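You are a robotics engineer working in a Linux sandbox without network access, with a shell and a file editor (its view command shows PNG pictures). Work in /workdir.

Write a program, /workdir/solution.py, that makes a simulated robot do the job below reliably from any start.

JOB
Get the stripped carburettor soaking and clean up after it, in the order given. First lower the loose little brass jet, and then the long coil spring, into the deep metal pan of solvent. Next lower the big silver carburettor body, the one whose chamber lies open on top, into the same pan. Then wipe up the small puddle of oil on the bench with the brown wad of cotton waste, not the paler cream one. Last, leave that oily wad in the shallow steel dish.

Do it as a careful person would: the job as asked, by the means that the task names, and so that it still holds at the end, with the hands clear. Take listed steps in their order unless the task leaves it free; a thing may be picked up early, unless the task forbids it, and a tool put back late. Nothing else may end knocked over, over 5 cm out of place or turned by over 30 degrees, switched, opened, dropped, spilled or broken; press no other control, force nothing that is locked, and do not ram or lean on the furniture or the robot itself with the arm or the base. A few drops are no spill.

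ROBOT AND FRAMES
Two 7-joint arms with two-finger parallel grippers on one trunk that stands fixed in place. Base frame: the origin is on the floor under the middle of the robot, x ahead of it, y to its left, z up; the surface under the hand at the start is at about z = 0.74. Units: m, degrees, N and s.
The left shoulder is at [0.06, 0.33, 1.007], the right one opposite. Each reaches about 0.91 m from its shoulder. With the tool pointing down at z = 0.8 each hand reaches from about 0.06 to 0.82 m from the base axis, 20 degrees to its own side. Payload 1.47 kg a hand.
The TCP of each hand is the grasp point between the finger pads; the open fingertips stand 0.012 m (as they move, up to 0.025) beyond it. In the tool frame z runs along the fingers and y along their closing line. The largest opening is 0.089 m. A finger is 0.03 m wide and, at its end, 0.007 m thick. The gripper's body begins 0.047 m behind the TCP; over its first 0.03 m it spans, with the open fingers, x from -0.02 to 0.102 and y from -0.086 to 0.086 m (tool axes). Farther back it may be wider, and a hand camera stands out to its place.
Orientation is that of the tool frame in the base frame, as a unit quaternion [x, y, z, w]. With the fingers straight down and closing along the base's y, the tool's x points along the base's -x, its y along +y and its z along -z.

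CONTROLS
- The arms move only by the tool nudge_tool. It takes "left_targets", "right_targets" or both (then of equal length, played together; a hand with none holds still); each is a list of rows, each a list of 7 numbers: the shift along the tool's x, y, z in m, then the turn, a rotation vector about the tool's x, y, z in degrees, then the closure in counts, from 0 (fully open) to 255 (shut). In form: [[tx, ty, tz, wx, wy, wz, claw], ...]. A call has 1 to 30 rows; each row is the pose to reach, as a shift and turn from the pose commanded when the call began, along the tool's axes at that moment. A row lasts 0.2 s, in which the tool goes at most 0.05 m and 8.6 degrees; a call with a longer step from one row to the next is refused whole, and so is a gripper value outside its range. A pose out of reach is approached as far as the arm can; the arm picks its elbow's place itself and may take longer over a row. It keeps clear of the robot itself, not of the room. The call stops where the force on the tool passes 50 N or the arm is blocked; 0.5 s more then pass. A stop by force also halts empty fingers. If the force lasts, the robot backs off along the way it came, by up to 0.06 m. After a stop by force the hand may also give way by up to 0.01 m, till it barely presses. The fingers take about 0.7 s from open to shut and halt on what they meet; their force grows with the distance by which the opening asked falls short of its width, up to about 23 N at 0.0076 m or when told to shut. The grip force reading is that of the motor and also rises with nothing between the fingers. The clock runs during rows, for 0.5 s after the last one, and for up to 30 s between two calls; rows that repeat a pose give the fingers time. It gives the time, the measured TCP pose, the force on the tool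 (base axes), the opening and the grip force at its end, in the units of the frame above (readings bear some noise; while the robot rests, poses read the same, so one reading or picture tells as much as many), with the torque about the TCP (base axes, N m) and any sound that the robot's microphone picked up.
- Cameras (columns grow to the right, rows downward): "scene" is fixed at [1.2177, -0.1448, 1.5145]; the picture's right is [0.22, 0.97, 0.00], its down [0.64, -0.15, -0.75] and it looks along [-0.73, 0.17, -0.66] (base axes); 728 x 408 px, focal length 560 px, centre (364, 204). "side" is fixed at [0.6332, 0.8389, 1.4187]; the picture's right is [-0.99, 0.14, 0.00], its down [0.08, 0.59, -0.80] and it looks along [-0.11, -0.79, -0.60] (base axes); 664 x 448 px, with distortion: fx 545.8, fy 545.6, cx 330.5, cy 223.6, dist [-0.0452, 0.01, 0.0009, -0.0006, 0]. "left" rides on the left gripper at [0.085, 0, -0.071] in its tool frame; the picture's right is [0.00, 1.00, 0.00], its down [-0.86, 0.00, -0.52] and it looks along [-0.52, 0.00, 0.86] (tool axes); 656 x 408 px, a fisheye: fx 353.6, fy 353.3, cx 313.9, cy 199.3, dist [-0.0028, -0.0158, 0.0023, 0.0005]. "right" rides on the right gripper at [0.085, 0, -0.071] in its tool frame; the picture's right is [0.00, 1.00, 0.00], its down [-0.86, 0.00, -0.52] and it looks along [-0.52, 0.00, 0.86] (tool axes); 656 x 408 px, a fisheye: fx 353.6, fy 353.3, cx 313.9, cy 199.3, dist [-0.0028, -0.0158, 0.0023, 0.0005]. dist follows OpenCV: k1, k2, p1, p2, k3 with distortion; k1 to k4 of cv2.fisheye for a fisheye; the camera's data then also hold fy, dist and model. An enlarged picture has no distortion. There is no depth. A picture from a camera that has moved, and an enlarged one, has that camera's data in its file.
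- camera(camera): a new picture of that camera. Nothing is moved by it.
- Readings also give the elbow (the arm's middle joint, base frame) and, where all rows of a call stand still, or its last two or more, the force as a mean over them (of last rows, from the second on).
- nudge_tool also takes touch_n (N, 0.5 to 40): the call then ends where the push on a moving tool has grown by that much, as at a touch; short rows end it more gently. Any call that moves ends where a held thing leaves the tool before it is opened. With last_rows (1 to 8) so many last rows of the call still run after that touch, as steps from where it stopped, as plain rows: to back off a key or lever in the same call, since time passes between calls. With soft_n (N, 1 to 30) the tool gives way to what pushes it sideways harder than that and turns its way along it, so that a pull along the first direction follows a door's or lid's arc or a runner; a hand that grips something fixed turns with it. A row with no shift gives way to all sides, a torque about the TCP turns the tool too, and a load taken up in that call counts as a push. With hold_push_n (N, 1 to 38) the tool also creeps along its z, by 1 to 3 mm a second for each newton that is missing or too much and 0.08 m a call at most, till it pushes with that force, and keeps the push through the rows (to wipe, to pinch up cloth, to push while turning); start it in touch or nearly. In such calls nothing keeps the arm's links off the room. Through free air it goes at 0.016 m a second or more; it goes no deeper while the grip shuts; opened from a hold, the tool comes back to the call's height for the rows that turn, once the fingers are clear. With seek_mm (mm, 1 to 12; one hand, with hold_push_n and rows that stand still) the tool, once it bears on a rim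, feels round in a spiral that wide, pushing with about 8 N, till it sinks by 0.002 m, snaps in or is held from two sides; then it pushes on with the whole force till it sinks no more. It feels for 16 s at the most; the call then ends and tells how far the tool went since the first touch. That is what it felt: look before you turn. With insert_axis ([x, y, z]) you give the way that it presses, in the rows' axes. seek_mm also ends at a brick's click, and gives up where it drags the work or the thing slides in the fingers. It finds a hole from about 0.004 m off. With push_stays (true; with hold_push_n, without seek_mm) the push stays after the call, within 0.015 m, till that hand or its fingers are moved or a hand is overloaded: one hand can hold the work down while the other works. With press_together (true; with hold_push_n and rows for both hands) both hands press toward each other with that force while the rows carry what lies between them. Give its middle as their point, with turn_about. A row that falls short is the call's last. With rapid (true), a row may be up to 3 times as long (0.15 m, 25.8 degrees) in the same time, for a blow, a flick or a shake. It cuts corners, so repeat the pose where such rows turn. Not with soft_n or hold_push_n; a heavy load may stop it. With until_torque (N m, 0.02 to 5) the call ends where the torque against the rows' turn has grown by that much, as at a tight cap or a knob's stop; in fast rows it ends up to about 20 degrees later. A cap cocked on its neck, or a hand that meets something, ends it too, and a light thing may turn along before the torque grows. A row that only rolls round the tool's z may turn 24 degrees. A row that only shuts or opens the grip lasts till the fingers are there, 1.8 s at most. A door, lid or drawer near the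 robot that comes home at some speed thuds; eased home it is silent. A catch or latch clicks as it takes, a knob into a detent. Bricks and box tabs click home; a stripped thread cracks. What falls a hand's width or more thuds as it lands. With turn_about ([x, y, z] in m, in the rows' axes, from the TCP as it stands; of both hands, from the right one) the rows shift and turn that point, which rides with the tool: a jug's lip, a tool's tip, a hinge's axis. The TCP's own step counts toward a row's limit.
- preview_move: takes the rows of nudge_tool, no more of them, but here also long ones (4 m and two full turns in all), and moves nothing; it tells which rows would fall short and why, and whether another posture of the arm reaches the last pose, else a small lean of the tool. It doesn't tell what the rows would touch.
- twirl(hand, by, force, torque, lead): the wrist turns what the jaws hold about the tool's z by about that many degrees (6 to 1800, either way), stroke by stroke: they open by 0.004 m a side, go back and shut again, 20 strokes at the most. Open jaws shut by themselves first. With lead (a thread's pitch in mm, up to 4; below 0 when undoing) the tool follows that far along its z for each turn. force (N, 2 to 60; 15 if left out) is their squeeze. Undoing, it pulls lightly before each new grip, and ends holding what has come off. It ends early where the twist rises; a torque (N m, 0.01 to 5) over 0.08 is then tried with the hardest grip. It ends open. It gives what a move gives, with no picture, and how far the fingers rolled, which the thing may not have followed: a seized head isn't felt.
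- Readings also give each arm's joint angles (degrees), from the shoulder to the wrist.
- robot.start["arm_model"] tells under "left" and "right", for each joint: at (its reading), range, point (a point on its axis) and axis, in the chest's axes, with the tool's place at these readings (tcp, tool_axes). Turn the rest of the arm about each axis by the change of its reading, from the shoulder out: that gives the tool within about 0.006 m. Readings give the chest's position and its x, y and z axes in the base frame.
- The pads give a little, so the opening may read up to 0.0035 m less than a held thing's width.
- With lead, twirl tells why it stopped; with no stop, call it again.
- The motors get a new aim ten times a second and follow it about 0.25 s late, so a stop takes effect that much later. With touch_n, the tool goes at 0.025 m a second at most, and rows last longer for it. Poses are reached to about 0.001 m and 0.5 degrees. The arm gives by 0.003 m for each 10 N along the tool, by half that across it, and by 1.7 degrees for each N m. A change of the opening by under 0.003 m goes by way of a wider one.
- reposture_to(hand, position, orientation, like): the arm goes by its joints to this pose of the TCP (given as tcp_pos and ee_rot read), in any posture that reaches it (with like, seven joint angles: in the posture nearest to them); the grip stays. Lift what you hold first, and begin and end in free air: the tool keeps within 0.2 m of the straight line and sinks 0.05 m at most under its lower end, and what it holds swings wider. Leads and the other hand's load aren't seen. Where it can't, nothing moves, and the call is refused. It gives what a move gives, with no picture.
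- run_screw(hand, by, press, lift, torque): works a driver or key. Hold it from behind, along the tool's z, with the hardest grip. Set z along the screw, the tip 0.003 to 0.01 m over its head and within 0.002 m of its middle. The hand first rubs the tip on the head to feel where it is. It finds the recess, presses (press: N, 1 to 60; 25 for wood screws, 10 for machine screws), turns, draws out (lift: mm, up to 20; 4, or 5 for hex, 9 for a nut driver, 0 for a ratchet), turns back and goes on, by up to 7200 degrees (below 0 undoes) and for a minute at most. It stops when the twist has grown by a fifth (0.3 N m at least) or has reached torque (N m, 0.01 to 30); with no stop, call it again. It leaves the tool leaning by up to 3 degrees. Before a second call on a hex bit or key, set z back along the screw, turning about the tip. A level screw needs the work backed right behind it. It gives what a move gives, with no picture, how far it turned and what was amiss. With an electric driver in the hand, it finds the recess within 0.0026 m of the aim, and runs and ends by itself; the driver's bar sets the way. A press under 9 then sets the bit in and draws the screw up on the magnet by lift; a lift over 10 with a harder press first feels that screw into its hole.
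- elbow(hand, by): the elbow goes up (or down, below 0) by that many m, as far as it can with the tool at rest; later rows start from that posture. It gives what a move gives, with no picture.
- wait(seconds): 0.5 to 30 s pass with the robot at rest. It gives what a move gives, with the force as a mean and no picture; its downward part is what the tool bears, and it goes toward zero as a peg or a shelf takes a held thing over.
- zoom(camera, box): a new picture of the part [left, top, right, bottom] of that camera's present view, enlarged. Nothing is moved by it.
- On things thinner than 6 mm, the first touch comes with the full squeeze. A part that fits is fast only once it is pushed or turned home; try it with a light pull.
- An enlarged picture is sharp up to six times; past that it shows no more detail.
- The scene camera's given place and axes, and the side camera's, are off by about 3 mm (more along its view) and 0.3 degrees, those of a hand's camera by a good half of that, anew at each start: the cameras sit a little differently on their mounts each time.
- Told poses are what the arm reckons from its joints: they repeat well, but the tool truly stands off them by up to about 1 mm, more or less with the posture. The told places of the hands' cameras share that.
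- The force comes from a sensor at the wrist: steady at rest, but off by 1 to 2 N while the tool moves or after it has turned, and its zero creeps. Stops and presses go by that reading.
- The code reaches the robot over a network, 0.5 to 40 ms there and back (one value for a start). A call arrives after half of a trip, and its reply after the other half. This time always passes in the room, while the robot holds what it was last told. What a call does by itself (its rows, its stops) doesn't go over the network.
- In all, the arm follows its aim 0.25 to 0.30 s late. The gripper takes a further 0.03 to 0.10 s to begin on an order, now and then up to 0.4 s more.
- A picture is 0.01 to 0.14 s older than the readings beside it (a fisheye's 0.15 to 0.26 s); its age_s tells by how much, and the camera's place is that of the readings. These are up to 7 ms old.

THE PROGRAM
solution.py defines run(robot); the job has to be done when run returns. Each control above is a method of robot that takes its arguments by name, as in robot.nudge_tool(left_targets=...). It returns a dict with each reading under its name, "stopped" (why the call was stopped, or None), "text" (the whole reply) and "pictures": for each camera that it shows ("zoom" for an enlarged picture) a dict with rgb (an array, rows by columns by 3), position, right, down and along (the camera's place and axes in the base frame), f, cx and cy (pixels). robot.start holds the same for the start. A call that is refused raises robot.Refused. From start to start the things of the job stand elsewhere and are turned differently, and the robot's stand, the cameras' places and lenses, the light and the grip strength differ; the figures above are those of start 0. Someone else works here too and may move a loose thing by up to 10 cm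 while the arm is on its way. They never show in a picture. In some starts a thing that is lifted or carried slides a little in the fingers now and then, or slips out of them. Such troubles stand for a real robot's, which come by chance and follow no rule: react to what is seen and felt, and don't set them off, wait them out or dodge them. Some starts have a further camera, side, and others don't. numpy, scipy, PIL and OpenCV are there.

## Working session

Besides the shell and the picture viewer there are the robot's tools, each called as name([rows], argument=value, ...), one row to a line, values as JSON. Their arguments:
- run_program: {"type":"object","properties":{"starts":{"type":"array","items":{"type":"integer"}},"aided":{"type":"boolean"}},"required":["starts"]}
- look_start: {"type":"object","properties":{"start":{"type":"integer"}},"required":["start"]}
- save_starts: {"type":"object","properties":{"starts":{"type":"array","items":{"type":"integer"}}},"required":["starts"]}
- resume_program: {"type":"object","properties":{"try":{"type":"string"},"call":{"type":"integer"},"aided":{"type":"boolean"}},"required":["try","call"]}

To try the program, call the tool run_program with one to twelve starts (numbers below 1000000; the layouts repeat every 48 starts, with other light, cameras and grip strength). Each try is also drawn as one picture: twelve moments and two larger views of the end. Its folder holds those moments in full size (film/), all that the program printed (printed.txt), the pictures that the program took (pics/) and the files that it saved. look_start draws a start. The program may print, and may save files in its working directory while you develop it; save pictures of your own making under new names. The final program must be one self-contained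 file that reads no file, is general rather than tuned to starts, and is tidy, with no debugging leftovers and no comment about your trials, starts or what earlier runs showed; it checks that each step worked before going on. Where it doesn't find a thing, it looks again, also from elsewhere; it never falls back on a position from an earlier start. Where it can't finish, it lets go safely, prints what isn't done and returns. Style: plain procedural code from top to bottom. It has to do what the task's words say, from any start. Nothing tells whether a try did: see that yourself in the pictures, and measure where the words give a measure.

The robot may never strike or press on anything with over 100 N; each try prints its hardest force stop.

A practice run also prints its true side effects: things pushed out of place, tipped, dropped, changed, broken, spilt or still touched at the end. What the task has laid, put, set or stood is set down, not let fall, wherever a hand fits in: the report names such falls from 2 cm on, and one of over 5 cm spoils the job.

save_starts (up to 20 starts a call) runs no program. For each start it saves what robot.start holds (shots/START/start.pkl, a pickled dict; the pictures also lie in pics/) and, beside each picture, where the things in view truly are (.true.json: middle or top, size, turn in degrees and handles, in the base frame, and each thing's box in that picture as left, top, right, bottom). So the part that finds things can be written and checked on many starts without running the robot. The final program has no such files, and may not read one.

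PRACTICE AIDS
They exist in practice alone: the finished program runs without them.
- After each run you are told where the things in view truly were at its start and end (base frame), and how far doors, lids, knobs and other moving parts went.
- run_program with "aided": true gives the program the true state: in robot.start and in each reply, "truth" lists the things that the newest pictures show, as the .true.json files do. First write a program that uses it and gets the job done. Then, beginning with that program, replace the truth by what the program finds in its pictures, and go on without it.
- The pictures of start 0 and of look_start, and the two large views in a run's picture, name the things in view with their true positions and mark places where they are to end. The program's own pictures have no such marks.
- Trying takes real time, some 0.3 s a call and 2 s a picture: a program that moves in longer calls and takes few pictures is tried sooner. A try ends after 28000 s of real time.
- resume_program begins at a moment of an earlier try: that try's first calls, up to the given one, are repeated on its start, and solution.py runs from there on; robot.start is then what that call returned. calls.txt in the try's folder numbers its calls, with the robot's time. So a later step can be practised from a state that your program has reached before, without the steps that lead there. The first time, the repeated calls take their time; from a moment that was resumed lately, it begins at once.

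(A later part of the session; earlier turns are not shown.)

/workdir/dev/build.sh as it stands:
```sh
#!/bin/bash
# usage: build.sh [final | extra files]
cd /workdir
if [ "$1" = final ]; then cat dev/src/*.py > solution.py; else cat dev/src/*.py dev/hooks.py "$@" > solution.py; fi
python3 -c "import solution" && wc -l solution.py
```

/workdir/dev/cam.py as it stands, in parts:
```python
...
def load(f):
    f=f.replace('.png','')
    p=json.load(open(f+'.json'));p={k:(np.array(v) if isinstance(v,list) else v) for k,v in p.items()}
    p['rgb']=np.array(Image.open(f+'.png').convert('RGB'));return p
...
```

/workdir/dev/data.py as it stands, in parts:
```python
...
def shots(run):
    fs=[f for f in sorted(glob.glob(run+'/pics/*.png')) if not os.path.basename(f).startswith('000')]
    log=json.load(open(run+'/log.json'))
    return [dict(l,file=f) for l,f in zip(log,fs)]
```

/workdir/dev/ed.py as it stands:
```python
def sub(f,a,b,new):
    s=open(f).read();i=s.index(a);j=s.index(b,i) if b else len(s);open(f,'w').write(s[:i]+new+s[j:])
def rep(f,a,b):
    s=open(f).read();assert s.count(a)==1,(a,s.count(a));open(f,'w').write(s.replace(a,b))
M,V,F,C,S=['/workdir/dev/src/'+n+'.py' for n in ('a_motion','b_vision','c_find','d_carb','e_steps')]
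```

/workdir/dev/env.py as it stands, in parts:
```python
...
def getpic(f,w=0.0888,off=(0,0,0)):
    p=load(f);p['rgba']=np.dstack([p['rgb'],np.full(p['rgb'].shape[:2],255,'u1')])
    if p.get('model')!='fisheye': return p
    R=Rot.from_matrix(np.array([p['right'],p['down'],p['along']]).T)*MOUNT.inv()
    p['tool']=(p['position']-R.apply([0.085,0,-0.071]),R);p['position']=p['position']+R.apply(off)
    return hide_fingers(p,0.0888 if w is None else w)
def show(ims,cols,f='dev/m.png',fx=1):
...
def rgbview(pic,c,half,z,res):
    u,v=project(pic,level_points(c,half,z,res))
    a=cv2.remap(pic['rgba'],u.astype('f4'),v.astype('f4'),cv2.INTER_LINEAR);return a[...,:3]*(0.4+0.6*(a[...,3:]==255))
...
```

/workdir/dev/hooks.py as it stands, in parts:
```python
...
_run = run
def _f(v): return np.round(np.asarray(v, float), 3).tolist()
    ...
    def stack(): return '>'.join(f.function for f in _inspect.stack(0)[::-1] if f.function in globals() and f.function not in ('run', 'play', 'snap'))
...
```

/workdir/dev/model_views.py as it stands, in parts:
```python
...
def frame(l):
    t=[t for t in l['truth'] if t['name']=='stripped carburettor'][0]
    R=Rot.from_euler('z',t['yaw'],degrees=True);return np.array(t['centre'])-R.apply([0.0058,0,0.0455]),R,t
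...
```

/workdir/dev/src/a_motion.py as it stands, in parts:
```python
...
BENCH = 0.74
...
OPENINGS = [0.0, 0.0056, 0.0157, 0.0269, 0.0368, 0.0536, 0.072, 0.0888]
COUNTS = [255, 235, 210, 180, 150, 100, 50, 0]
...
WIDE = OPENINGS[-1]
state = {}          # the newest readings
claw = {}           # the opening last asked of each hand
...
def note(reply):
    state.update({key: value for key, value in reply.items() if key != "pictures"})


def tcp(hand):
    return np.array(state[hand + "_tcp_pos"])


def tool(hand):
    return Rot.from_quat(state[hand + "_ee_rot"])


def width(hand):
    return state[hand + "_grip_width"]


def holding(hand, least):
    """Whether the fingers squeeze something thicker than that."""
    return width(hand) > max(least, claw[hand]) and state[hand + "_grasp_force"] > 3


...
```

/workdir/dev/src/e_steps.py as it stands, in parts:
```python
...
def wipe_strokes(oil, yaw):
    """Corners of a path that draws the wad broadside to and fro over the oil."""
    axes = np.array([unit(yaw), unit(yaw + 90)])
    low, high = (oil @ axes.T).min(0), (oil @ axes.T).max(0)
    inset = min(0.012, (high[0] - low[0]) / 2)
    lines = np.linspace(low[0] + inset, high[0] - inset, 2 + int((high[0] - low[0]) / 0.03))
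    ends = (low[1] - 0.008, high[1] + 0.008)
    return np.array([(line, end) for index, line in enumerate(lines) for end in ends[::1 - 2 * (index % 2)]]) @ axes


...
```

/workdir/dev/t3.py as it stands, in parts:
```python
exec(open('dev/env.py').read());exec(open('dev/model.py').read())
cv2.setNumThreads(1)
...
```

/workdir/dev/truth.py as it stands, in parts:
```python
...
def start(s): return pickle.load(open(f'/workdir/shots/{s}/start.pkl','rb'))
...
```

View /workdir/runs/025_start6/film.png

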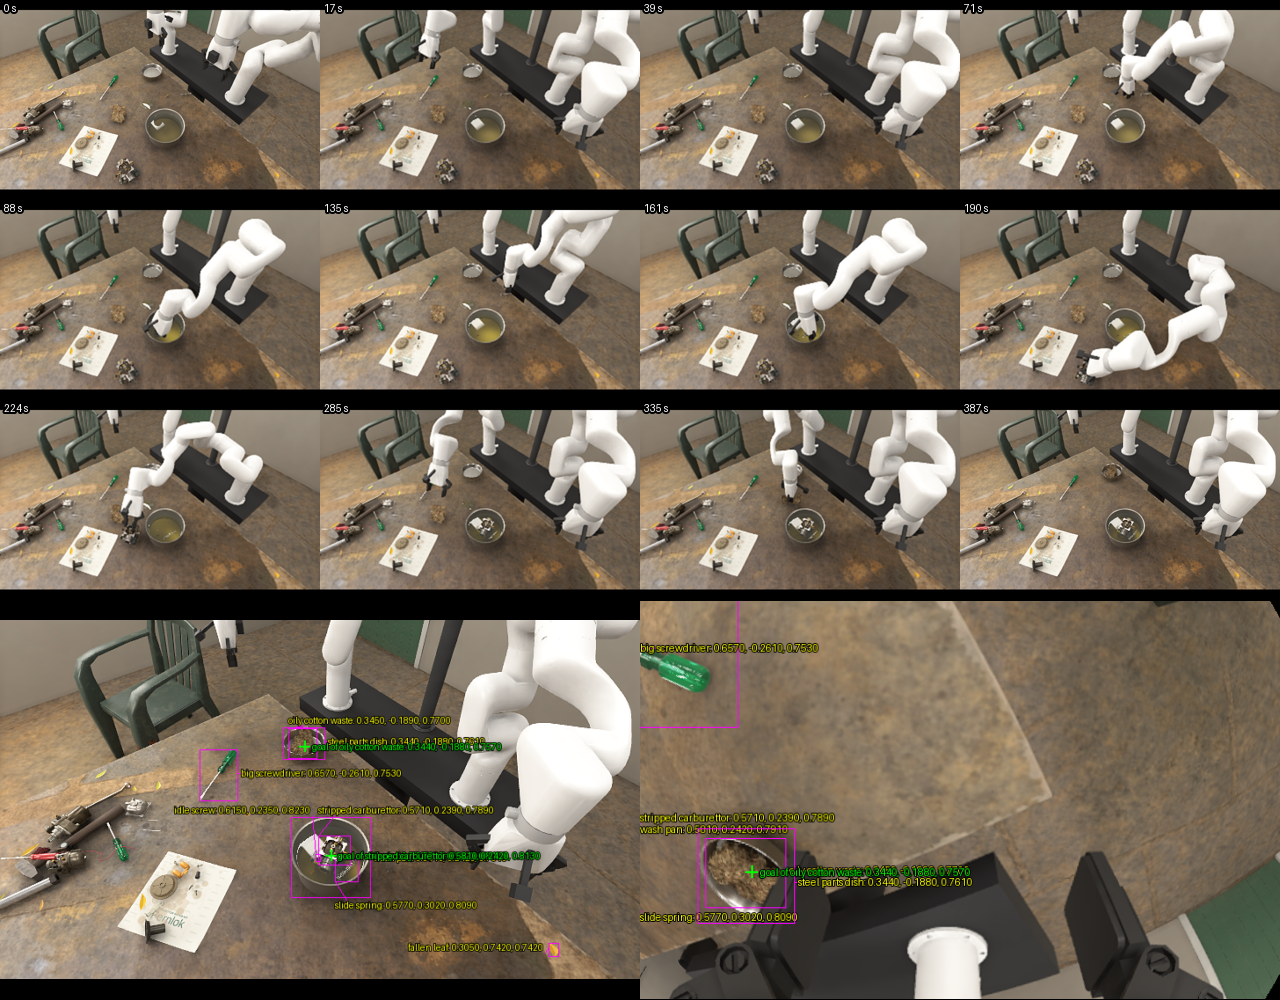

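run_program(starts=[13,15,16,17,18,19,53,62])

```text
start 13: the program ran to its end; ended at 356 s after 199 calls; force stops 0; side effects: none; picture: runs/027_start13/film.png
truly, at the start (base frame, m): main jet middle [0.346, -0.01, 0.743], turned -90.0 degrees; wash pan middle [0.496, 0.292, 0.791], turned 3.0 degrees; slide spring middle [0.326, 0.268, 0.748], turned -8.0 degrees; stripped carburettor middle [0.692, 0.307, 0.785], turned 70.0 degrees; oily cotton waste middle [0.667, -0.084, 0.756]; steel parts dish middle [0.37, -0.326, 0.761], turned 168.0 degrees
truly, at the end (base frame, m): main jet middle [0.55, 0.286, 0.747], turned -6.0 degrees; wash pan middle [0.496, 0.292, 0.791], turned 3.0 degrees; slide spring middle [0.499, 0.357, 0.809], turned -26.0 degrees; stripped carburettor middle [0.487, 0.288, 0.789], turned 71.0 degrees; oily cotton waste middle [0.364, -0.326, 0.77]; steel parts dish middle [0.37, -0.326, 0.761], turned 168.0 degrees; pebble middle [0.512, 0.597, 0.742], turned -40.0 degrees; sweet wrapper middle [0.533, 0.609, 0.74], its own corners [[0.511, 0.606, 0.74], [0.549, 0.595, 0.74], [0.555, 0.612, 0.74], [0.517, 0.624, 0.74]], 100% lying open; idle screw middle [0.522, 0.316, 0.823], turned to 180.0 degrees (shut 0.0, open 540.0); pilot jet middle [0.49, 0.295, 0.827], turned 71.0 degrees; fallen leaf middle [0.255, 0.692, 0.742], turned -125.0 degrees; big screwdriver middle [0.607, -0.311, 0.753], turned 33.0 degrees; throttle lever middle [0.527, 0.3, 0.791], turned to -0.0 degrees (shut 0.0, open 75.0); fallen leaf middle [0.32, 0.78, 0.742], turned 153.0 degrees; choke knob middle [0.528, 0.267, 0.797], slid to 0.0 (shut 0.0, open 0.013)
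truly, parts that move: idle screw turns from 0 (shut) to 540 (open) degrees: 180 at the start, 180 to 180 on the way, 180 at the end; throttle lever turns from 0 (shut) to 75 (open) degrees: -0 at the start, -0 to -0 on the way, -0 at the end; choke knob slides from 0 (shut) to 13 (open) mm: 0 at the start, 0 to 0 on the way, 0 at the end
All done.

start 15: the program ran to its end; ended at 301 s after 154 calls; force stops 0; side effects: none; picture: runs/027_start15/film.png
truly, at the start (base frame, m): main jet middle [0.396, -0.01, 0.743], turned -90.0 degrees; wash pan middle [0.566, 0.34, 0.791], turned 33.0 degrees; slide spring middle [0.279, 0.075, 0.748], turned 32.0 degrees; stripped carburettor middle [0.614, 0.092, 0.785], turned 82.0 degrees; oily cotton waste middle [0.717, -0.084, 0.756]; steel parts dish middle [0.435, -0.394, 0.761], turned -70.0 degrees; idle screw middle [0.642, 0.126, 0.819], turned to 180.0 degrees (shut 0.0, open 540.0); throttle lever middle [0.65, 0.112, 0.787], turned to -0.0 degrees (shut 0.0, open 75.0); choke knob middle [0.658, 0.08, 0.793], slid to 0.0 (shut 0.0, open 0.013)
truly, at the end (base frame, m): main jet middle [0.618, 0.339, 0.747], turned -89.0 degrees; wash pan middle [0.566, 0.34, 0.791], turned 33.0 degrees; slide spring middle [0.564, 0.394, 0.809], turned -3.0 degrees; stripped carburettor middle [0.556, 0.332, 0.789], turned 83.0 degrees; oily cotton waste middle [0.434, -0.4, 0.77]; steel parts dish middle [0.435, -0.394, 0.761], turned -70.0 degrees; pebble middle [0.562, 0.597, 0.742], turned -40.0 degrees; fallen leaf middle [0.305, 0.692, 0.742], turned -125.0 degrees; pilot jet middle [0.557, 0.34, 0.827], turned 83.0 degrees; idle screw middle [0.584, 0.367, 0.823], turned to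 180.0 degrees (shut 0.0, open 540.0); sweet wrapper middle [0.583, 0.609, 0.74], its own corners [[0.561, 0.606, 0.74], [0.599, 0.595, 0.74], [0.605, 0.612, 0.74], [0.567, 0.624, 0.74]], 100% lying open; fallen leaf middle [0.37, 0.78, 0.742], turned 153.0 degrees; throttle lever middle [0.592, 0.353, 0.791], turned to -0.0 degrees (shut 0.0, open 75.0); big screwdriver middle [0.657, -0.311, 0.753], turned 33.0 degrees; choke knob middle [0.6, 0.32, 0.797], slid to 0.0 (shut 0.0, open 0.013)
truly, parts that move: idle screw turns from 0 (shut) to 540 (open) degrees: 180 at the start, 180 to 180 on the way, 180 at the end; throttle lever turns from 0 (shut) to 75 (open) degrees: -0 at the start, -0 to -0 on the way, -0 at the end; choke knob slides from 0 (shut) to 13 (open) mm: 0 at the start, 0 to 0 on the way, 0 at the end
All done.

start 16: the program ran to its end; ended at 344 s after 182 calls; force stops 0; side effects: none; picture: runs/027_start16/film.png
truly, at the start (base frame, m): main jet middle [0.446, -0.01, 0.743], turned -90.0 degrees; wash pan middle [0.658, 0.305, 0.791], turned -140.0 degrees; slide spring middle [0.366, 0.236, 0.748], turned 31.0 degrees; stripped carburettor middle [0.725, 0.05, 0.785], turned 7.0 degrees; oily cotton waste middle [0.767, -0.084, 0.756]; steel parts dish middle [0.461, -0.242, 0.761], turned 32.0 degrees
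truly, at the end (base frame, m): main jet middle [0.711, 0.302, 0.747], turned -94.0 degrees; wash pan middle [0.658, 0.305, 0.791], turned -140.0 degrees; slide spring middle [0.656, 0.358, 0.809], turned 0.0 degrees; stripped carburettor middle [0.648, 0.305, 0.789], turned 6.0 degrees; oily cotton waste middle [0.454, -0.244, 0.771]; steel parts dish middle [0.461, -0.242, 0.761], turned 32.0 degrees; fallen leaf middle [0.355, 0.692, 0.742], turned -125.0 degrees; pebble middle [0.612, 0.597, 0.742], turned -40.0 degrees; fallen leaf middle [0.42, 0.78, 0.742], turned 153.0 degrees; sweet wrapper middle [0.633, 0.609, 0.74], its own corners [[0.611, 0.606, 0.74], [0.649, 0.595, 0.74], [0.655, 0.612, 0.74], [0.617, 0.624, 0.74]], 100% lying open; pilot jet middle [0.656, 0.306, 0.827], turned 6.0 degrees; big screwdriver middle [0.707, -0.311, 0.753], turned 33.0 degrees; idle screw middle [0.689, 0.286, 0.823], turned to 180.0 degrees (shut 0.0, open 540.0); choke knob middle [0.647, 0.259, 0.797], slid to 0.0 (shut 0.0, open 0.013); throttle lever middle [0.677, 0.275, 0.791], turned to -0.0 degrees (shut 0.0, open 75.0)
truly, parts that move: choke knob slides from 0 (shut) to 13 (open) mm: 0 at the start, 0 to 0 on the way, 0 at the end; idle screw turns from 0 (shut) to 540 (open) degrees: 180 at the start, 180 to 180 on the way, 180 at the end; throttle lever turns from 0 (shut) to 75 (open) degrees: -0 at the start, -0 to -0 on the way, -0 at the end
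All done.

start 17: the program ran to its end; ended at 293 s after 154 calls; force stops 0; side effects: none; picture: runs/027_start17/film.png
truly, at the start (base frame, m): main jet middle [0.396, -0.01, 0.743], turned -90.0 degrees; wash pan middle [0.583, 0.412, 0.791], turned -129.0 degrees; slide spring middle [0.463, 0.089, 0.748], turned -78.0 degrees; stripped carburettor middle [0.661, 0.149, 0.785], turned -146.0 degrees; oily cotton waste middle [0.717, -0.084, 0.756]; steel parts dish middle [0.403, -0.323, 0.761], turned -55.0 degrees; idle screw middle [0.616, 0.147, 0.819], turned to 180.0 degrees (shut 0.0, open 540.0); throttle lever middle [0.621, 0.162, 0.787], turned to -0.0 degrees (shut 0.0, open 75.0); choke knob middle [0.64, 0.19, 0.793], slid to 0.0 (shut 0.0, open 0.013)
truly, at the end (base frame, m): main jet middle [0.635, 0.416, 0.747], turned -82.0 degrees; wash pan middle [0.583, 0.412, 0.791], turned -129.0 degrees; slide spring middle [0.577, 0.473, 0.809], turned 1.0 degrees; stripped carburettor middle [0.577, 0.406, 0.789], turned -145.0 degrees; oily cotton waste middle [0.399, -0.324, 0.77]; steel parts dish middle [0.403, -0.323, 0.761], turned -55.0 degrees; idle screw middle [0.532, 0.404, 0.823], turned to 180.0 degrees (shut 0.0, open 540.0); choke knob middle [0.556, 0.447, 0.797], slid to 0.0 (shut 0.0, open 0.013); throttle lever middle [0.538, 0.419, 0.791], turned to -0.0 degrees (shut 0.0, open 75.0); pilot jet middle [0.571, 0.401, 0.827], turned -145.0 degrees; fallen leaf middle [0.305, 0.692, 0.742], turned -125.0 degrees; sweet wrapper middle [0.583, 0.609, 0.74], its own corners [[0.561, 0.606, 0.74], [0.599, 0.595, 0.74], [0.605, 0.612, 0.74], [0.566, 0.624, 0.74]], 100% lying open; fallen leaf middle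 [0.37, 0.78, 0.742], turned 153.0 degrees; big screwdriver middle [0.657, -0.311, 0.753], turned 33.0 degrees
truly, parts that move: idle screw turns from 0 (shut) to 540 (open) degrees: 180 at the start, 180 to 180 on the way, 180 at the end; throttle lever turns from 0 (shut) to 75 (open) degrees: -0 at the start, -0 to -0 on the way, -0 at the end; choke knob slides from 0 (shut) to 13 (open) mm: 0 at the start, 0 to 0 on the way, 0 at the end
All done.

start 18: the program ran to its end; ended at 321 s after 177 calls; force stops 0; side effects: none; picture: runs/027_start18/film.png
truly, at the start (base frame, m): main jet middle [0.346, -0.06, 0.743], turned -90.0 degrees; wash pan middle [0.562, 0.255, 0.791], turned 150.0 degrees; slide spring middle [0.212, 0.142, 0.748], turned -85.0 degrees; stripped carburettor middle [0.803, 0.172, 0.785], turned 94.0 degrees; oily cotton waste middle [0.667, -0.134, 0.756]; steel parts dish middle [0.34, -0.287, 0.761], turned -156.0 degrees; big screwdriver middle [0.606, -0.361, 0.753], turned 33.0 degrees
truly, at the end (base frame, m): main jet middle [0.612, 0.249, 0.747], turned -99.0 degrees; wash pan middle [0.562, 0.255, 0.791], turned 150.0 degrees; slide spring middle [0.567, 0.32, 0.809], turned -1.0 degrees; stripped carburettor middle [0.552, 0.248, 0.789], turned 110.0 degrees; oily cotton waste middle [0.337, -0.29, 0.77]; steel parts dish middle [0.34, -0.287, 0.761], turned -156.0 degrees; pebble middle [0.512, 0.547, 0.742], turned -40.0 degrees; sweet wrapper middle [0.533, 0.559, 0.74], its own corners [[0.511, 0.556, 0.74], [0.549, 0.545, 0.74], [0.555, 0.562, 0.74], [0.517, 0.574, 0.74]], 100% lying open; fallen leaf middle [0.255, 0.642, 0.742], turned -125.0 degrees; big screwdriver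 middle [0.606, -0.361, 0.753], turned 33.0 degrees; fallen leaf middle [0.32, 0.73, 0.742], turned 153.0 degrees; idle screw middle [0.561, 0.292, 0.823], turned to 180.0 degrees (shut 0.0, open 540.0); pilot jet middle [0.549, 0.255, 0.827], turned 110.0 degrees; throttle lever middle [0.574, 0.283, 0.791], turned to -0.0 degrees (shut 0.0, open 75.0); choke knob middle [0.597, 0.258, 0.797], slid to -0.0 (shut 0.0, open 0.013)
truly, parts that move: idle screw turns from 0 (shut) to 540 (open) degrees: 180 at the start, 180 to 180 on the way, 180 at the end; throttle lever turns from 0 (shut) to 75 (open) degrees: -0 at the start, -0 to -0 on the way, -0 at the end; choke knob slides from 0 (shut) to 13 (open) mm: 0 at the start, 0 to 0 on the way, -0 at the end
All done.

start 19: the program ran to its end; ended at 293 s after 155 calls; force stops 0; side effects: none; picture: runs/027_start19/film.png
truly, at the start (base frame, m): main jet middle [0.446, -0.06, 0.743], turned -90.0 degrees; wash pan middle [0.698, 0.163, 0.791], turned -100.0 degrees; slide spring middle [0.447, 0.186, 0.748], turned -110.0 degrees; stripped carburettor middle [0.916, 0.221, 0.785], turned -174.0 degrees; oily cotton waste middle [0.767, -0.134, 0.756]; steel parts dish middle [0.47, -0.32, 0.761], turned -37.0 degrees
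truly, at the end (base frame, m): wash pan middle [0.698, 0.163, 0.791], turned -100.0 degrees; slide spring middle [0.716, 0.222, 0.809], turned 139.0 degrees; stripped carburettor middle [0.694, 0.159, 0.789], turned -174.0 degrees; oily cotton waste middle [0.468, -0.322, 0.77]; steel parts dish middle [0.47, -0.32, 0.761], turned -37.0 degrees; fallen leaf middle [0.355, 0.642, 0.742], turned -125.0 degrees; fallen leaf middle [0.42, 0.73, 0.742], turned 153.0 degrees; pebble middle [0.612, 0.547, 0.742], turned -40.0 degrees; sweet wrapper middle [0.633, 0.559, 0.74], its own corners [[0.611, 0.556, 0.74], [0.649, 0.545, 0.74], [0.655, 0.562, 0.74], [0.617, 0.574, 0.74]], 100% lying open; big screwdriver middle [0.706, -0.361, 0.753], turned 33.0 degrees
truly, parts that move: idle screw turns from 0 (shut) to 540 (open) degrees: 180 at the start, 180 to 180 on the way, 180 at the end; throttle lever turns from 0 (shut) to 75 (open) degrees: -0 at the start, -0 to -0 on the way, -0 at the end; choke knob slides from 0 (shut) to 13 (open) mm: 0 at the start, 0 to 0 on the way, 0 at the end
All done.

start 53: the program ran to its end; ended at 338 s after 177 calls; force stops 0; side effects: none; picture: runs/027_start53/film.png
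truly, at the start (base frame, m): main jet middle [0.446, -0.06, 0.743], turned -90.0 degrees; wash pan middle [0.575, 0.2, 0.791], turned -145.0 degrees; slide spring middle [0.38, 0.239, 0.748], turned 76.0 degrees; stripped carburettor middle [0.849, 0.247, 0.785], turned 70.0 degrees; oily cotton waste middle [0.767, -0.134, 0.756]; steel parts dish middle [0.482, -0.398, 0.761], turned 152.0 degrees
truly, at the end (base frame, m): main jet middle [0.626, 0.191, 0.747], turned -105.0 degrees; wash pan middle [0.575, 0.2, 0.791], turned -145.0 degrees; slide spring middle [0.585, 0.25, 0.772], turned 168.0 degrees; stripped carburettor middle [0.562, 0.199, 0.789], turned 39.0 degrees; oily cotton waste middle [0.477, -0.398, 0.77]; steel parts dish middle [0.482, -0.398, 0.761], turned 152.0 degrees; fallen leaf middle [0.42, 0.73, 0.742], turned 153.0 degrees; pebble middle [0.612, 0.547, 0.742], turned -40.0 degrees; sweet wrapper middle [0.633, 0.559, 0.74], its own corners [[0.611, 0.556, 0.74], [0.649, 0.545, 0.74], [0.655, 0.562, 0.74], [0.617, 0.574, 0.74]], 100% lying open; big screwdriver middle [0.706, -0.361, 0.753], turned 33.0 degrees; idle screw middle [0.607, 0.204, 0.823], turned to 180.0 degrees (shut 0.0, open 540.0)
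truly, parts that move: idle screw turns from 0 (shut) to 540 (open) degrees: 180 at the start, 180 to 180 on the way, 180 at the end; choke knob slides from 0 (shut) to 13 (open) mm: 0 at the start, 0 to 0 on the way, 0 at the end; throttle lever turns from 0 (shut) to 75 (open) degrees: -0 at the start, -0 to -0 on the way, -0 at the end
All done.

start 62: the program ran to its end; ended at 298 s after 155 calls; force stops 0; side effects: none; picture: runs/027_start62/film.png
truly, at the start (base frame, m): main jet middle [0.346, 0.04, 0.743], turned -90.0 degrees; wash pan middle [0.516, 0.463, 0.791], turned -25.0 degrees; slide spring middle [0.235, -0.007, 0.748], turned 159.0 degrees; stripped carburettor middle [0.726, 0.293, 0.785], turned -120.0 degrees; oily cotton waste middle [0.667, -0.034, 0.756]; steel parts dish middle [0.324, -0.211, 0.761], turned -79.0 degrees; idle screw middle [0.686, 0.272, 0.819], turned to 180.0 degrees (shut 0.0, open 540.0); choke knob middle [0.689, 0.32, 0.793], slid to 0.0 (shut 0.0, open 0.013)
truly, at the end (base frame, m): main jet middle [0.567, 0.48, 0.747], turned -75.0 degrees; wash pan middle [0.516, 0.463, 0.791], turned -25.0 degrees; slide spring middle [0.499, 0.516, 0.809], turned -155.0 degrees; stripped carburettor middle [0.512, 0.457, 0.789], turned -120.0 degrees; oily cotton waste middle [0.323, -0.214, 0.77]; steel parts dish middle [0.324, -0.211, 0.761], turned -79.0 degrees; idle screw middle [0.472, 0.436, 0.823], turned to 180.0 degrees (shut 0.0, open 540.0); choke knob middle [0.475, 0.485, 0.797], slid to 0.0 (shut 0.0, open 0.013); pilot jet middle [0.508, 0.451, 0.827], turned -120.0 degrees; throttle lever middle [0.47, 0.452, 0.791], turned to -0.0 degrees (shut 0.0, open 75.0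); pebble middle [0.512, 0.647, 0.742], turned -40.0 degrees; sweet wrapper middle [0.533, 0.659, 0.74], its own corners [[0.511, 0.656, 0.74], [0.549, 0.645, 0.74], [0.555, 0.662, 0.74], [0.516, 0.674, 0.74]], 100% lying open; fallen leaf middle [0.255, 0.742, 0.742], turned -125.0 degrees; big screwdriver middle [0.607, -0.261, 0.753], turned 33.0 degrees; fallen leaf middle [0.32, 0.83, 0.742], turned 153.0 degrees
truly, parts that move: idle screw turns from 0 (shut) to 540 (open) degrees: 180 at the start, 180 to 180 on the way, 180 at the end; choke knob slides from 0 (shut) to 13 (open) mm: 0 at the start, 0 to 0 on the way, 0 at the end; throttle lever turns from 0 (shut) to 75 (open) degrees: -0 at the start, -0 to -0 on the way, -0 at the end
All done.
```

View /workdir/start0/pics/000_scene.png

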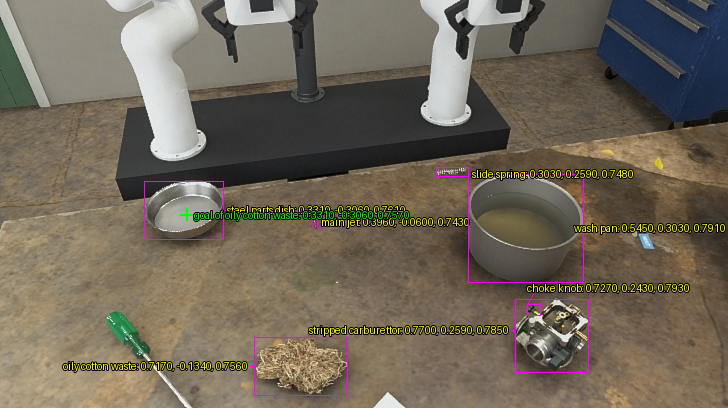

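```bash
cd /workdir && cat dev/pics.py dev/mont.py dev/data.py && ls runs/027_start13 runs/027_start13/film && grep -h -E "left the tool|thud|STOP" runs/027_*/trace.txt | grep -v "touch" | cut -c1-220 | head -20
```

```text
import sys;sys.path.insert(0,'/workdir/dev')
from data import *;from mont import mont
fs=[]
for a in sys.argv[3:]:
    if a.startswith('runs'): L={l['call']:l['file'] for l in shots(a)}
    else: fs.append(L[int(a)])
mont(fs,'/workdir/dev/m.png',int(sys.argv[1]),int(sys.argv[2]))
import sys
from PIL import Image, ImageDraw
def mont(files,out,cols=2,w=None):
    ims=[Image.open(f).convert('RGB') for f in files]
    if w: ims=[i.resize((w,int(i.height*w/i.width))) for i in ims]
    W=max(i.width for i in ims);H=max(i.height for i in ims)
    rows=(len(ims)+cols-1)//cols
    M=Image.new('RGB',(W*cols,H*rows))
    for k,i in enumerate(ims):
        ImageDraw.Draw(i).text((3,3),'/'.join(files[k].split('/')[-3:]),fill=(255,255,0))
        M.paste(i,(W*(k%cols),H*(k//cols)))
    M.save(out)
if __name__=='__main__':
    mont(sys.argv[3:],'/workdir/dev/m.png',int(sys.argv[1]),int(sys.argv[2]) or None)
import glob,json,os,sys
sys.path.insert(0,'/workdir/dev')
import numpy as np
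from cam import load
def shots(run):
    fs=[f for f in sorted(glob.glob(run+'/pics/*.png')) if not os.path.basename(f).startswith('000')]
    log=json.load(open(run+'/log.json'))
    return [dict(l,file=f) for l,f in zip(log,fs)]
runs/027_start13:
calls.txt
film
film.png
log.json
pics
printed.txt
solution.py
trace.txt

runs/027_start13/film:
00_0s.png
01_21s.png
02_49s.png
03_69s.png
04_90s.png
05_107s.png
06_142s.png
07_171s.png
08_203s.png
09_239s.png
10_302s.png
11_356s.png
  57.0 31 soak_part>pick_part>move l [0.345, -0.01, 0.765] w 0.0289 g 0.0 F [-0.2, -0.1, 0.8] STOP stopped in row 25 (left hand): the force on the tool changed
  69.8 37 soak_part>hover>locate>confirm>look>travel>move l [0.43, 0.217, 0.941] w 0.0 g 23.1 F [0.6, 2.0, 0.3] heard=thud STOP stopped in row 9 (left hand): the held thing left the tool; 
  90.2 55 soak_part>pick_part>move l [0.434, 0.076, 0.765] w 0.0289 g 0.1 F [0.4, 0.3, 0.3] STOP stopped in row 25 (left hand): the force on the tool changed
 102.7 61 soak_part>hover>locate>confirm>look>travel>move l [0.443, 0.155, 0.92] w 0.0 g 23.0 F [1.1, 0.3, 0.1] heard=thud STOP stopped in row 7 (left hand): the held thing left the tool; 
 119.9 75 soak_part>pick_part>move l [0.404, 0.02, 0.765] w 0.0283 g 0.1 F [-0.6, 0.2, -0.2] STOP stopped in row 25 (left hand): the force on the tool changed
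 142.0 86 soak_part>set_down>move l [0.542, 0.287, 0.772] w 0.0081 g 27.6 F [0.0, -0.4, 0.6] STOP stopped in row 10 (left hand): the force on the tool changed
 165.0 98 soak_part>pick_part>move l [0.326, 0.268, 0.768] w 0.0364 g 0.1 F [-0.5, 0.2, 0.6] STOP stopped in row 25 (left hand): the force on the tool changed
 232.6 139 soak_carburettor>deliver>put_down>set_down>move l [0.486, 0.286, 0.833] w 0.0551 g 27.9 F [0.1, 0.4, -4.1] STOP stopped in row 9 (left hand): the force on the tool changed 
 345.4 191 put_wad_in_dish>set_down>move r [0.371, -0.327, 0.782] w 0.0377 g 8.9 F [0.0, 0.2, 1.9] STOP stopped in row 5 (right hand): the force on the tool changed
  58.5 31 soak_part>pick_part>move l [0.396, -0.011, 0.765] w 0.0289 g 0.0 F [0.1, 0.0, 0.2] STOP stopped in row 25 (left hand): the force on the tool changed
  81.0 42 soak_part>set_down>move l [0.61, 0.339, 0.772] w 0.0068 g 26.3 F [-0.1, 0.0, 0.5] STOP stopped in row 10 (left hand): the force on the tool changed
 107.3 54 soak_part>pick_part>move l [0.278, 0.074, 0.764] w 0.0372 g 0.0 F [0.1, -0.1, 0.6] STOP stopped in row 26 (left hand): the force on the tool changed
 174.9 94 soak_carburettor>deliver>put_down>set_down>move l [0.555, 0.331, 0.832] w 0.0547 g 26.8 F [-0.1, -0.2, -2.9] STOP stopped in row 10 (left hand): the force on the tool changed
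 222.6 120 wipe_oil>move r [0.536, -0.1, 0.769] w 0.0372 g 9.0 F [0.0, -0.4, 1.8] STOP stopped in row 14 (right hand): the force on the tool change
 290.1 146 put_wad_in_dish>set_down>move r [0.438, -0.398, 0.783] w 0.0372 g 8.6 F [-0.4, 0.0, 1.5] STOP stopped in row 5 (right hand): the force on the tool changed
  63.1 31 soak_part>pick_part>move l [0.447, -0.011, 0.765] w 0.0288 g 0.1 F [0.2, 0.3, 0.1] STOP stopped in row 25 (left hand): the force on the tool changed
  86.0 42 soak_part>set_down>move l [0.703, 0.304, 0.772] w 0.0068 g 23.5 F [0.0, -0.3, 0.4] STOP stopped in row 10 (left hand): the force on the tool changed
 110.4 54 soak_part>pick_part>move l [0.368, 0.236, 0.764] w 0.0367 g 0.5 F [0.0, 0.4, 0.7] STOP stopped in row 24 (left hand): the force on the tool changed
 178.5 95 soak_carburettor>deliver>put_down>set_down>move l [0.647, 0.305, 0.846] w 0.0547 g 23.8 F [0.0, -0.3, -3.8] STOP stopped in row 3 (left hand): the force on the tool changed 
 220.8 119 wipe_oil>move r [0.583, -0.097, 0.79] w 0.036 g 3.9 F [0.9, 0.3, 2.8] STOP stopped in row 5 (right hand): the force on the tool changed
```

View /workdir/start0/pics/000_side.png

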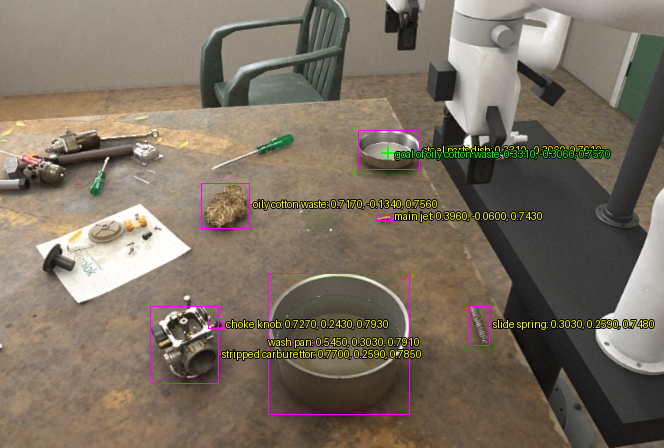

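```bash
cd /workdir && python3 - <<'E'
import glob,json,collections
N=collections.defaultdict(list)
for f in glob.glob('shots/*/pics/*.true.json')+glob.glob('shots/*/*.true.json'):
    d=json.load(open(f))
    for t in (d if isinstance(d,list) else d.get('things',d.get('truth',[]))): N[t['name']].append(t.get('centre') or t.get('top'))
for f in glob.glob('runs/*/log.json'):
    try:
        for t in json.load(open(f))[-1]['known'].values(): N[t['name']].append(t.get('centre') or t.get('top'))
    except Exception as e: pass
import numpy as np
for k,v in N.items():
    v=np.array([x for x in v if x]);print(k,len(v),v.min(0).round(2) if len(v) else '',v.max(0).round(2) if len(v) else '')
E
grep -h -E "left the tool|thud" runs/027_*/trace.txt | cut -c1-200; grep -c "oil_left" runs/027_*/trace.txt
```

```text
main jet 121 [ 0.34 -0.06  0.74] [0.8  0.5  0.75]
wash pan 121 [0.5  0.16 0.79] [0.75 0.48 0.79]
slide spring 121 [ 0.21 -0.01  0.75] [0.75 0.55 0.81]
stripped carburettor 121 [ 0.41 -0.09  0.78] [0.96 0.48 0.79]
oily cotton waste 121 [ 0.3  -0.52  0.76] [ 0.77 -0.03  0.97]
steel parts dish 121 [ 0.3  -0.46  0.76] [ 0.48 -0.12  0.76]
idle screw 73 [ 0.41 -0.05  0.75] [0.94 0.52 0.82]
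throttle lever 73 [ 0.39 -0.06  0.76] [0.97 0.5  0.81]
choke knob 73 [ 0.42 -0.07  0.75] [0.95 0.48 0.83]
big screwdriver 53 [ 0.61 -0.36  0.75] [ 0.71 -0.26  0.75]
pilot jet 45 [ 0.36 -0.07  0.75] [0.92 0.48 0.83]
fallen leaf 41 [ 0.26 -0.49  0.74] [0.95 0.83 0.74]
pebble 41 [0.51 0.18 0.74] [1.04 0.65 0.74]
sweet wrapper 41 [0.53 0.56 0.74] [0.63 0.66 0.74]
float pin 27 [ 0.85 -0.32  0.74] [ 0.95 -0.22  0.74]
bowl screw 41 [ 0.81 -0.14  0.74] [0.96 0.08 0.74]
jet needle 32 [ 0.87 -0.29  0.74] [ 0.97 -0.19  0.74]
plunger nut 41 [ 0.83 -0.06  0.75] [0.93 0.04 0.75]
twin float 41 [ 0.85 -0.1   0.75] [ 0.95 -0.    0.75]
printed wrapper 40 [ 0.89 -0.04  0.74] [0.99 0.06 0.74]
throttle slide 17 [0.97 0.01 0.76] [1.07 0.11 0.76]
diaphragm cover 18 [ 0.91 -0.09  0.75] [1.01 0.01 0.75]
float bowl 10 [ 0.87 -0.4   0.76] [ 0.97 -0.3   0.76]
short screwdriver 2 [ 0.96 -0.31  0.75] [ 1.06 -0.21  0.75]
ring spanner 2 [ 0.97 -0.5   0.75] [ 1.07 -0.4   0.75]
red thread 1 [ 1.12 -0.3   0.75] [ 1.12 -0.3   0.75]
cable bracket 5 [ 0.96 -0.05  0.75] [1.   0.05 0.75]
starter motor 1 [ 1.05 -0.35  0.77] [ 1.05 -0.35  0.77]
clean cotton waste 1 [0.51 0.96 0.76] [0.51 0.96 0.76]
  69.8 37 soak_part>hover>locate>confirm>look>travel>move l [0.43, 0.217, 0.941] w 0.0 g 23.1 F [0.6, 2.0, 0.3] heard=thud STOP stopped in row 9 (left hand): the held thing left the tool; 
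 102.7 61 soak_part>hover>locate>confirm>look>travel>move l [0.443, 0.155, 0.92] w 0.0 g 23.0 F [1.1, 0.3, 0.1] heard=thud STOP stopped in row 7 (left hand): the held thing left the tool; 
runs/027_start13/trace.txt:7
runs/027_start15/trace.txt:7
runs/027_start16/trace.txt:7
runs/027_start17/trace.txt:7
runs/027_start18/trace.txt:7
runs/027_start19/trace.txt:7
runs/027_start53/trace.txt:7
runs/027_start62/trace.txt:7
```

```bash
cd /workdir && cat > dev/oil.py <<'E'
exec(open('dev/env.py').read())
ims=[]
for run in [r for a in sys.argv[1:] for r in sorted(glob.glob(a))]:
    L=[l for l in shots(run) if 'oil_left' in l['tag']]
    for l in (L[0],L[-1]):
        p=getpic(l['file'],l['w'],np.array(l['off']['left'])/1000)
        c=p['position'][:2]
        tr=[x for x in open(run+'/trace.txt') if 'spot puddle 0.12' in x][-1];c=np.array(eval(tr[tr.index('['):tr.index(']')+1]))
        im=rgbview(p,c,0.09,BENCH,0.0008);ims.append(im*(120/np.median(im)))
    print(run,len(L))
show(ims,6)
E
python3 dev/oil.py "runs/027_*"
```

```text
runs/027_start13 2
runs/027_start15 2
runs/027_start16 2
runs/027_start17 2
runs/027_start18 2
runs/027_start19 2
runs/027_start53 2
runs/027_start62 2
```

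View /workdir/dev/m.png

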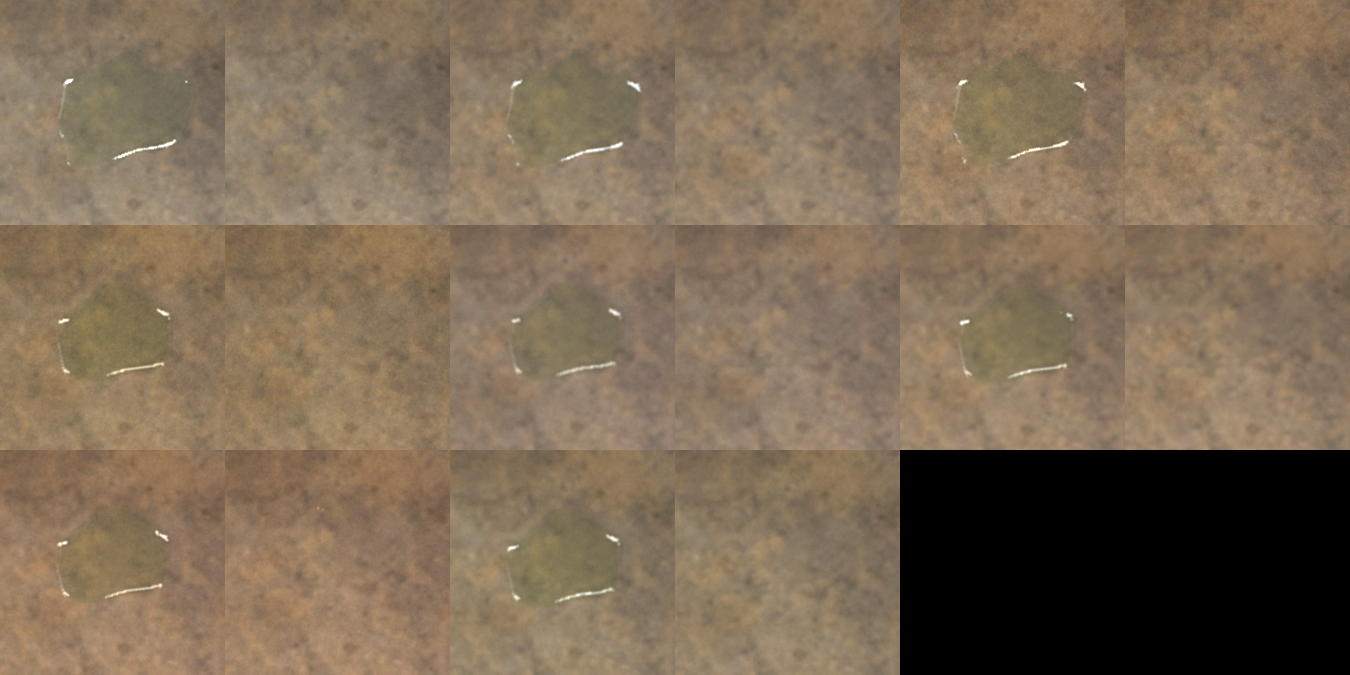

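```bash
cd /workdir && cat > /tmp/e.py <<'E'
exec(open('/workdir/dev/ed.py').read())
rep(S,"inset = min(0.012, (high[0] - low[0]) / 2)","inset = min(0.006, (high[0] - low[0]) / 2)")
E
python3 /tmp/e.py; grep -l "clean cotton" shots/*/pics/*.true.json shots/*/*.true.json runs/*/log.json 2>/dev/null; cat > dev/exp10.py <<'E'


# dev only: let small things fall mid-carry, then let the real code react
_play = play
_drops = {'jet': 0, 'spring': 0, 'wad': 0}
def play(robot, hand, poses, **options):
    fr = [f for f in _inspect.stack(0)]
    names = [f.function for f in fr]
    what = next((f.frame.f_locals['name'] for f in fr if f.function == 'soak_part'), 'wad' if 'wipe_oil' in names or 'put_wad_in_dish' in names else None)
    if (what and hand == ('right' if what == 'wad' else 'left') and holding(hand, 0.003) and len(poses) > 4 and 'set_grip' not in names
            and poses[-1][0][2] > 0.86 and _drops[what] < DROPS and RNG.random() < CHANCE):
        _drops[what] += 1
        k = int(RNG.integers(0, min(len(poses), 28) - 2)); start, back = tcp(hand), tool(hand).inv()
        grip = int(np.interp(claw[hand], OPENINGS, COUNTS)); wide = int(np.interp(min(WIDE, width(hand) + (0.05 if what == 'wad' else 0.02)), OPENINGS, COUNTS))
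        rows = [[*back.apply(p - start).tolist(), *(back * r).as_rotvec(degrees=True).tolist(), grip if i < k else wide] for i, (p, r) in enumerate(poses[:k + 3])]
        rows += [rows[-1]] * 2 + [rows[-1][:6] + [grip]]
        note(robot.nudge_tool(**{hand + '_targets': rows[-30:] if len(rows) <= 30 else rows[:30]}))
        print('drop', what, _f(tcp(hand)), round(state['clock']))
        state['stopped'] = 'dev drop'
        return False
    return _play(robot, hand, poses, **options)
def dev_run(robot):
    global RNG
    RNG = np.random.default_rng(int(abs(robot.start['left_tcp_pos'][0]) * 1e4) + SEED)
    _run(robot)
SEED, DROPS, CHANCE = 0, 2, 0.45
E
dev/build.sh dev/exp10.py
```

```text
runs/024_start0/log.json
1235 solution.py
```

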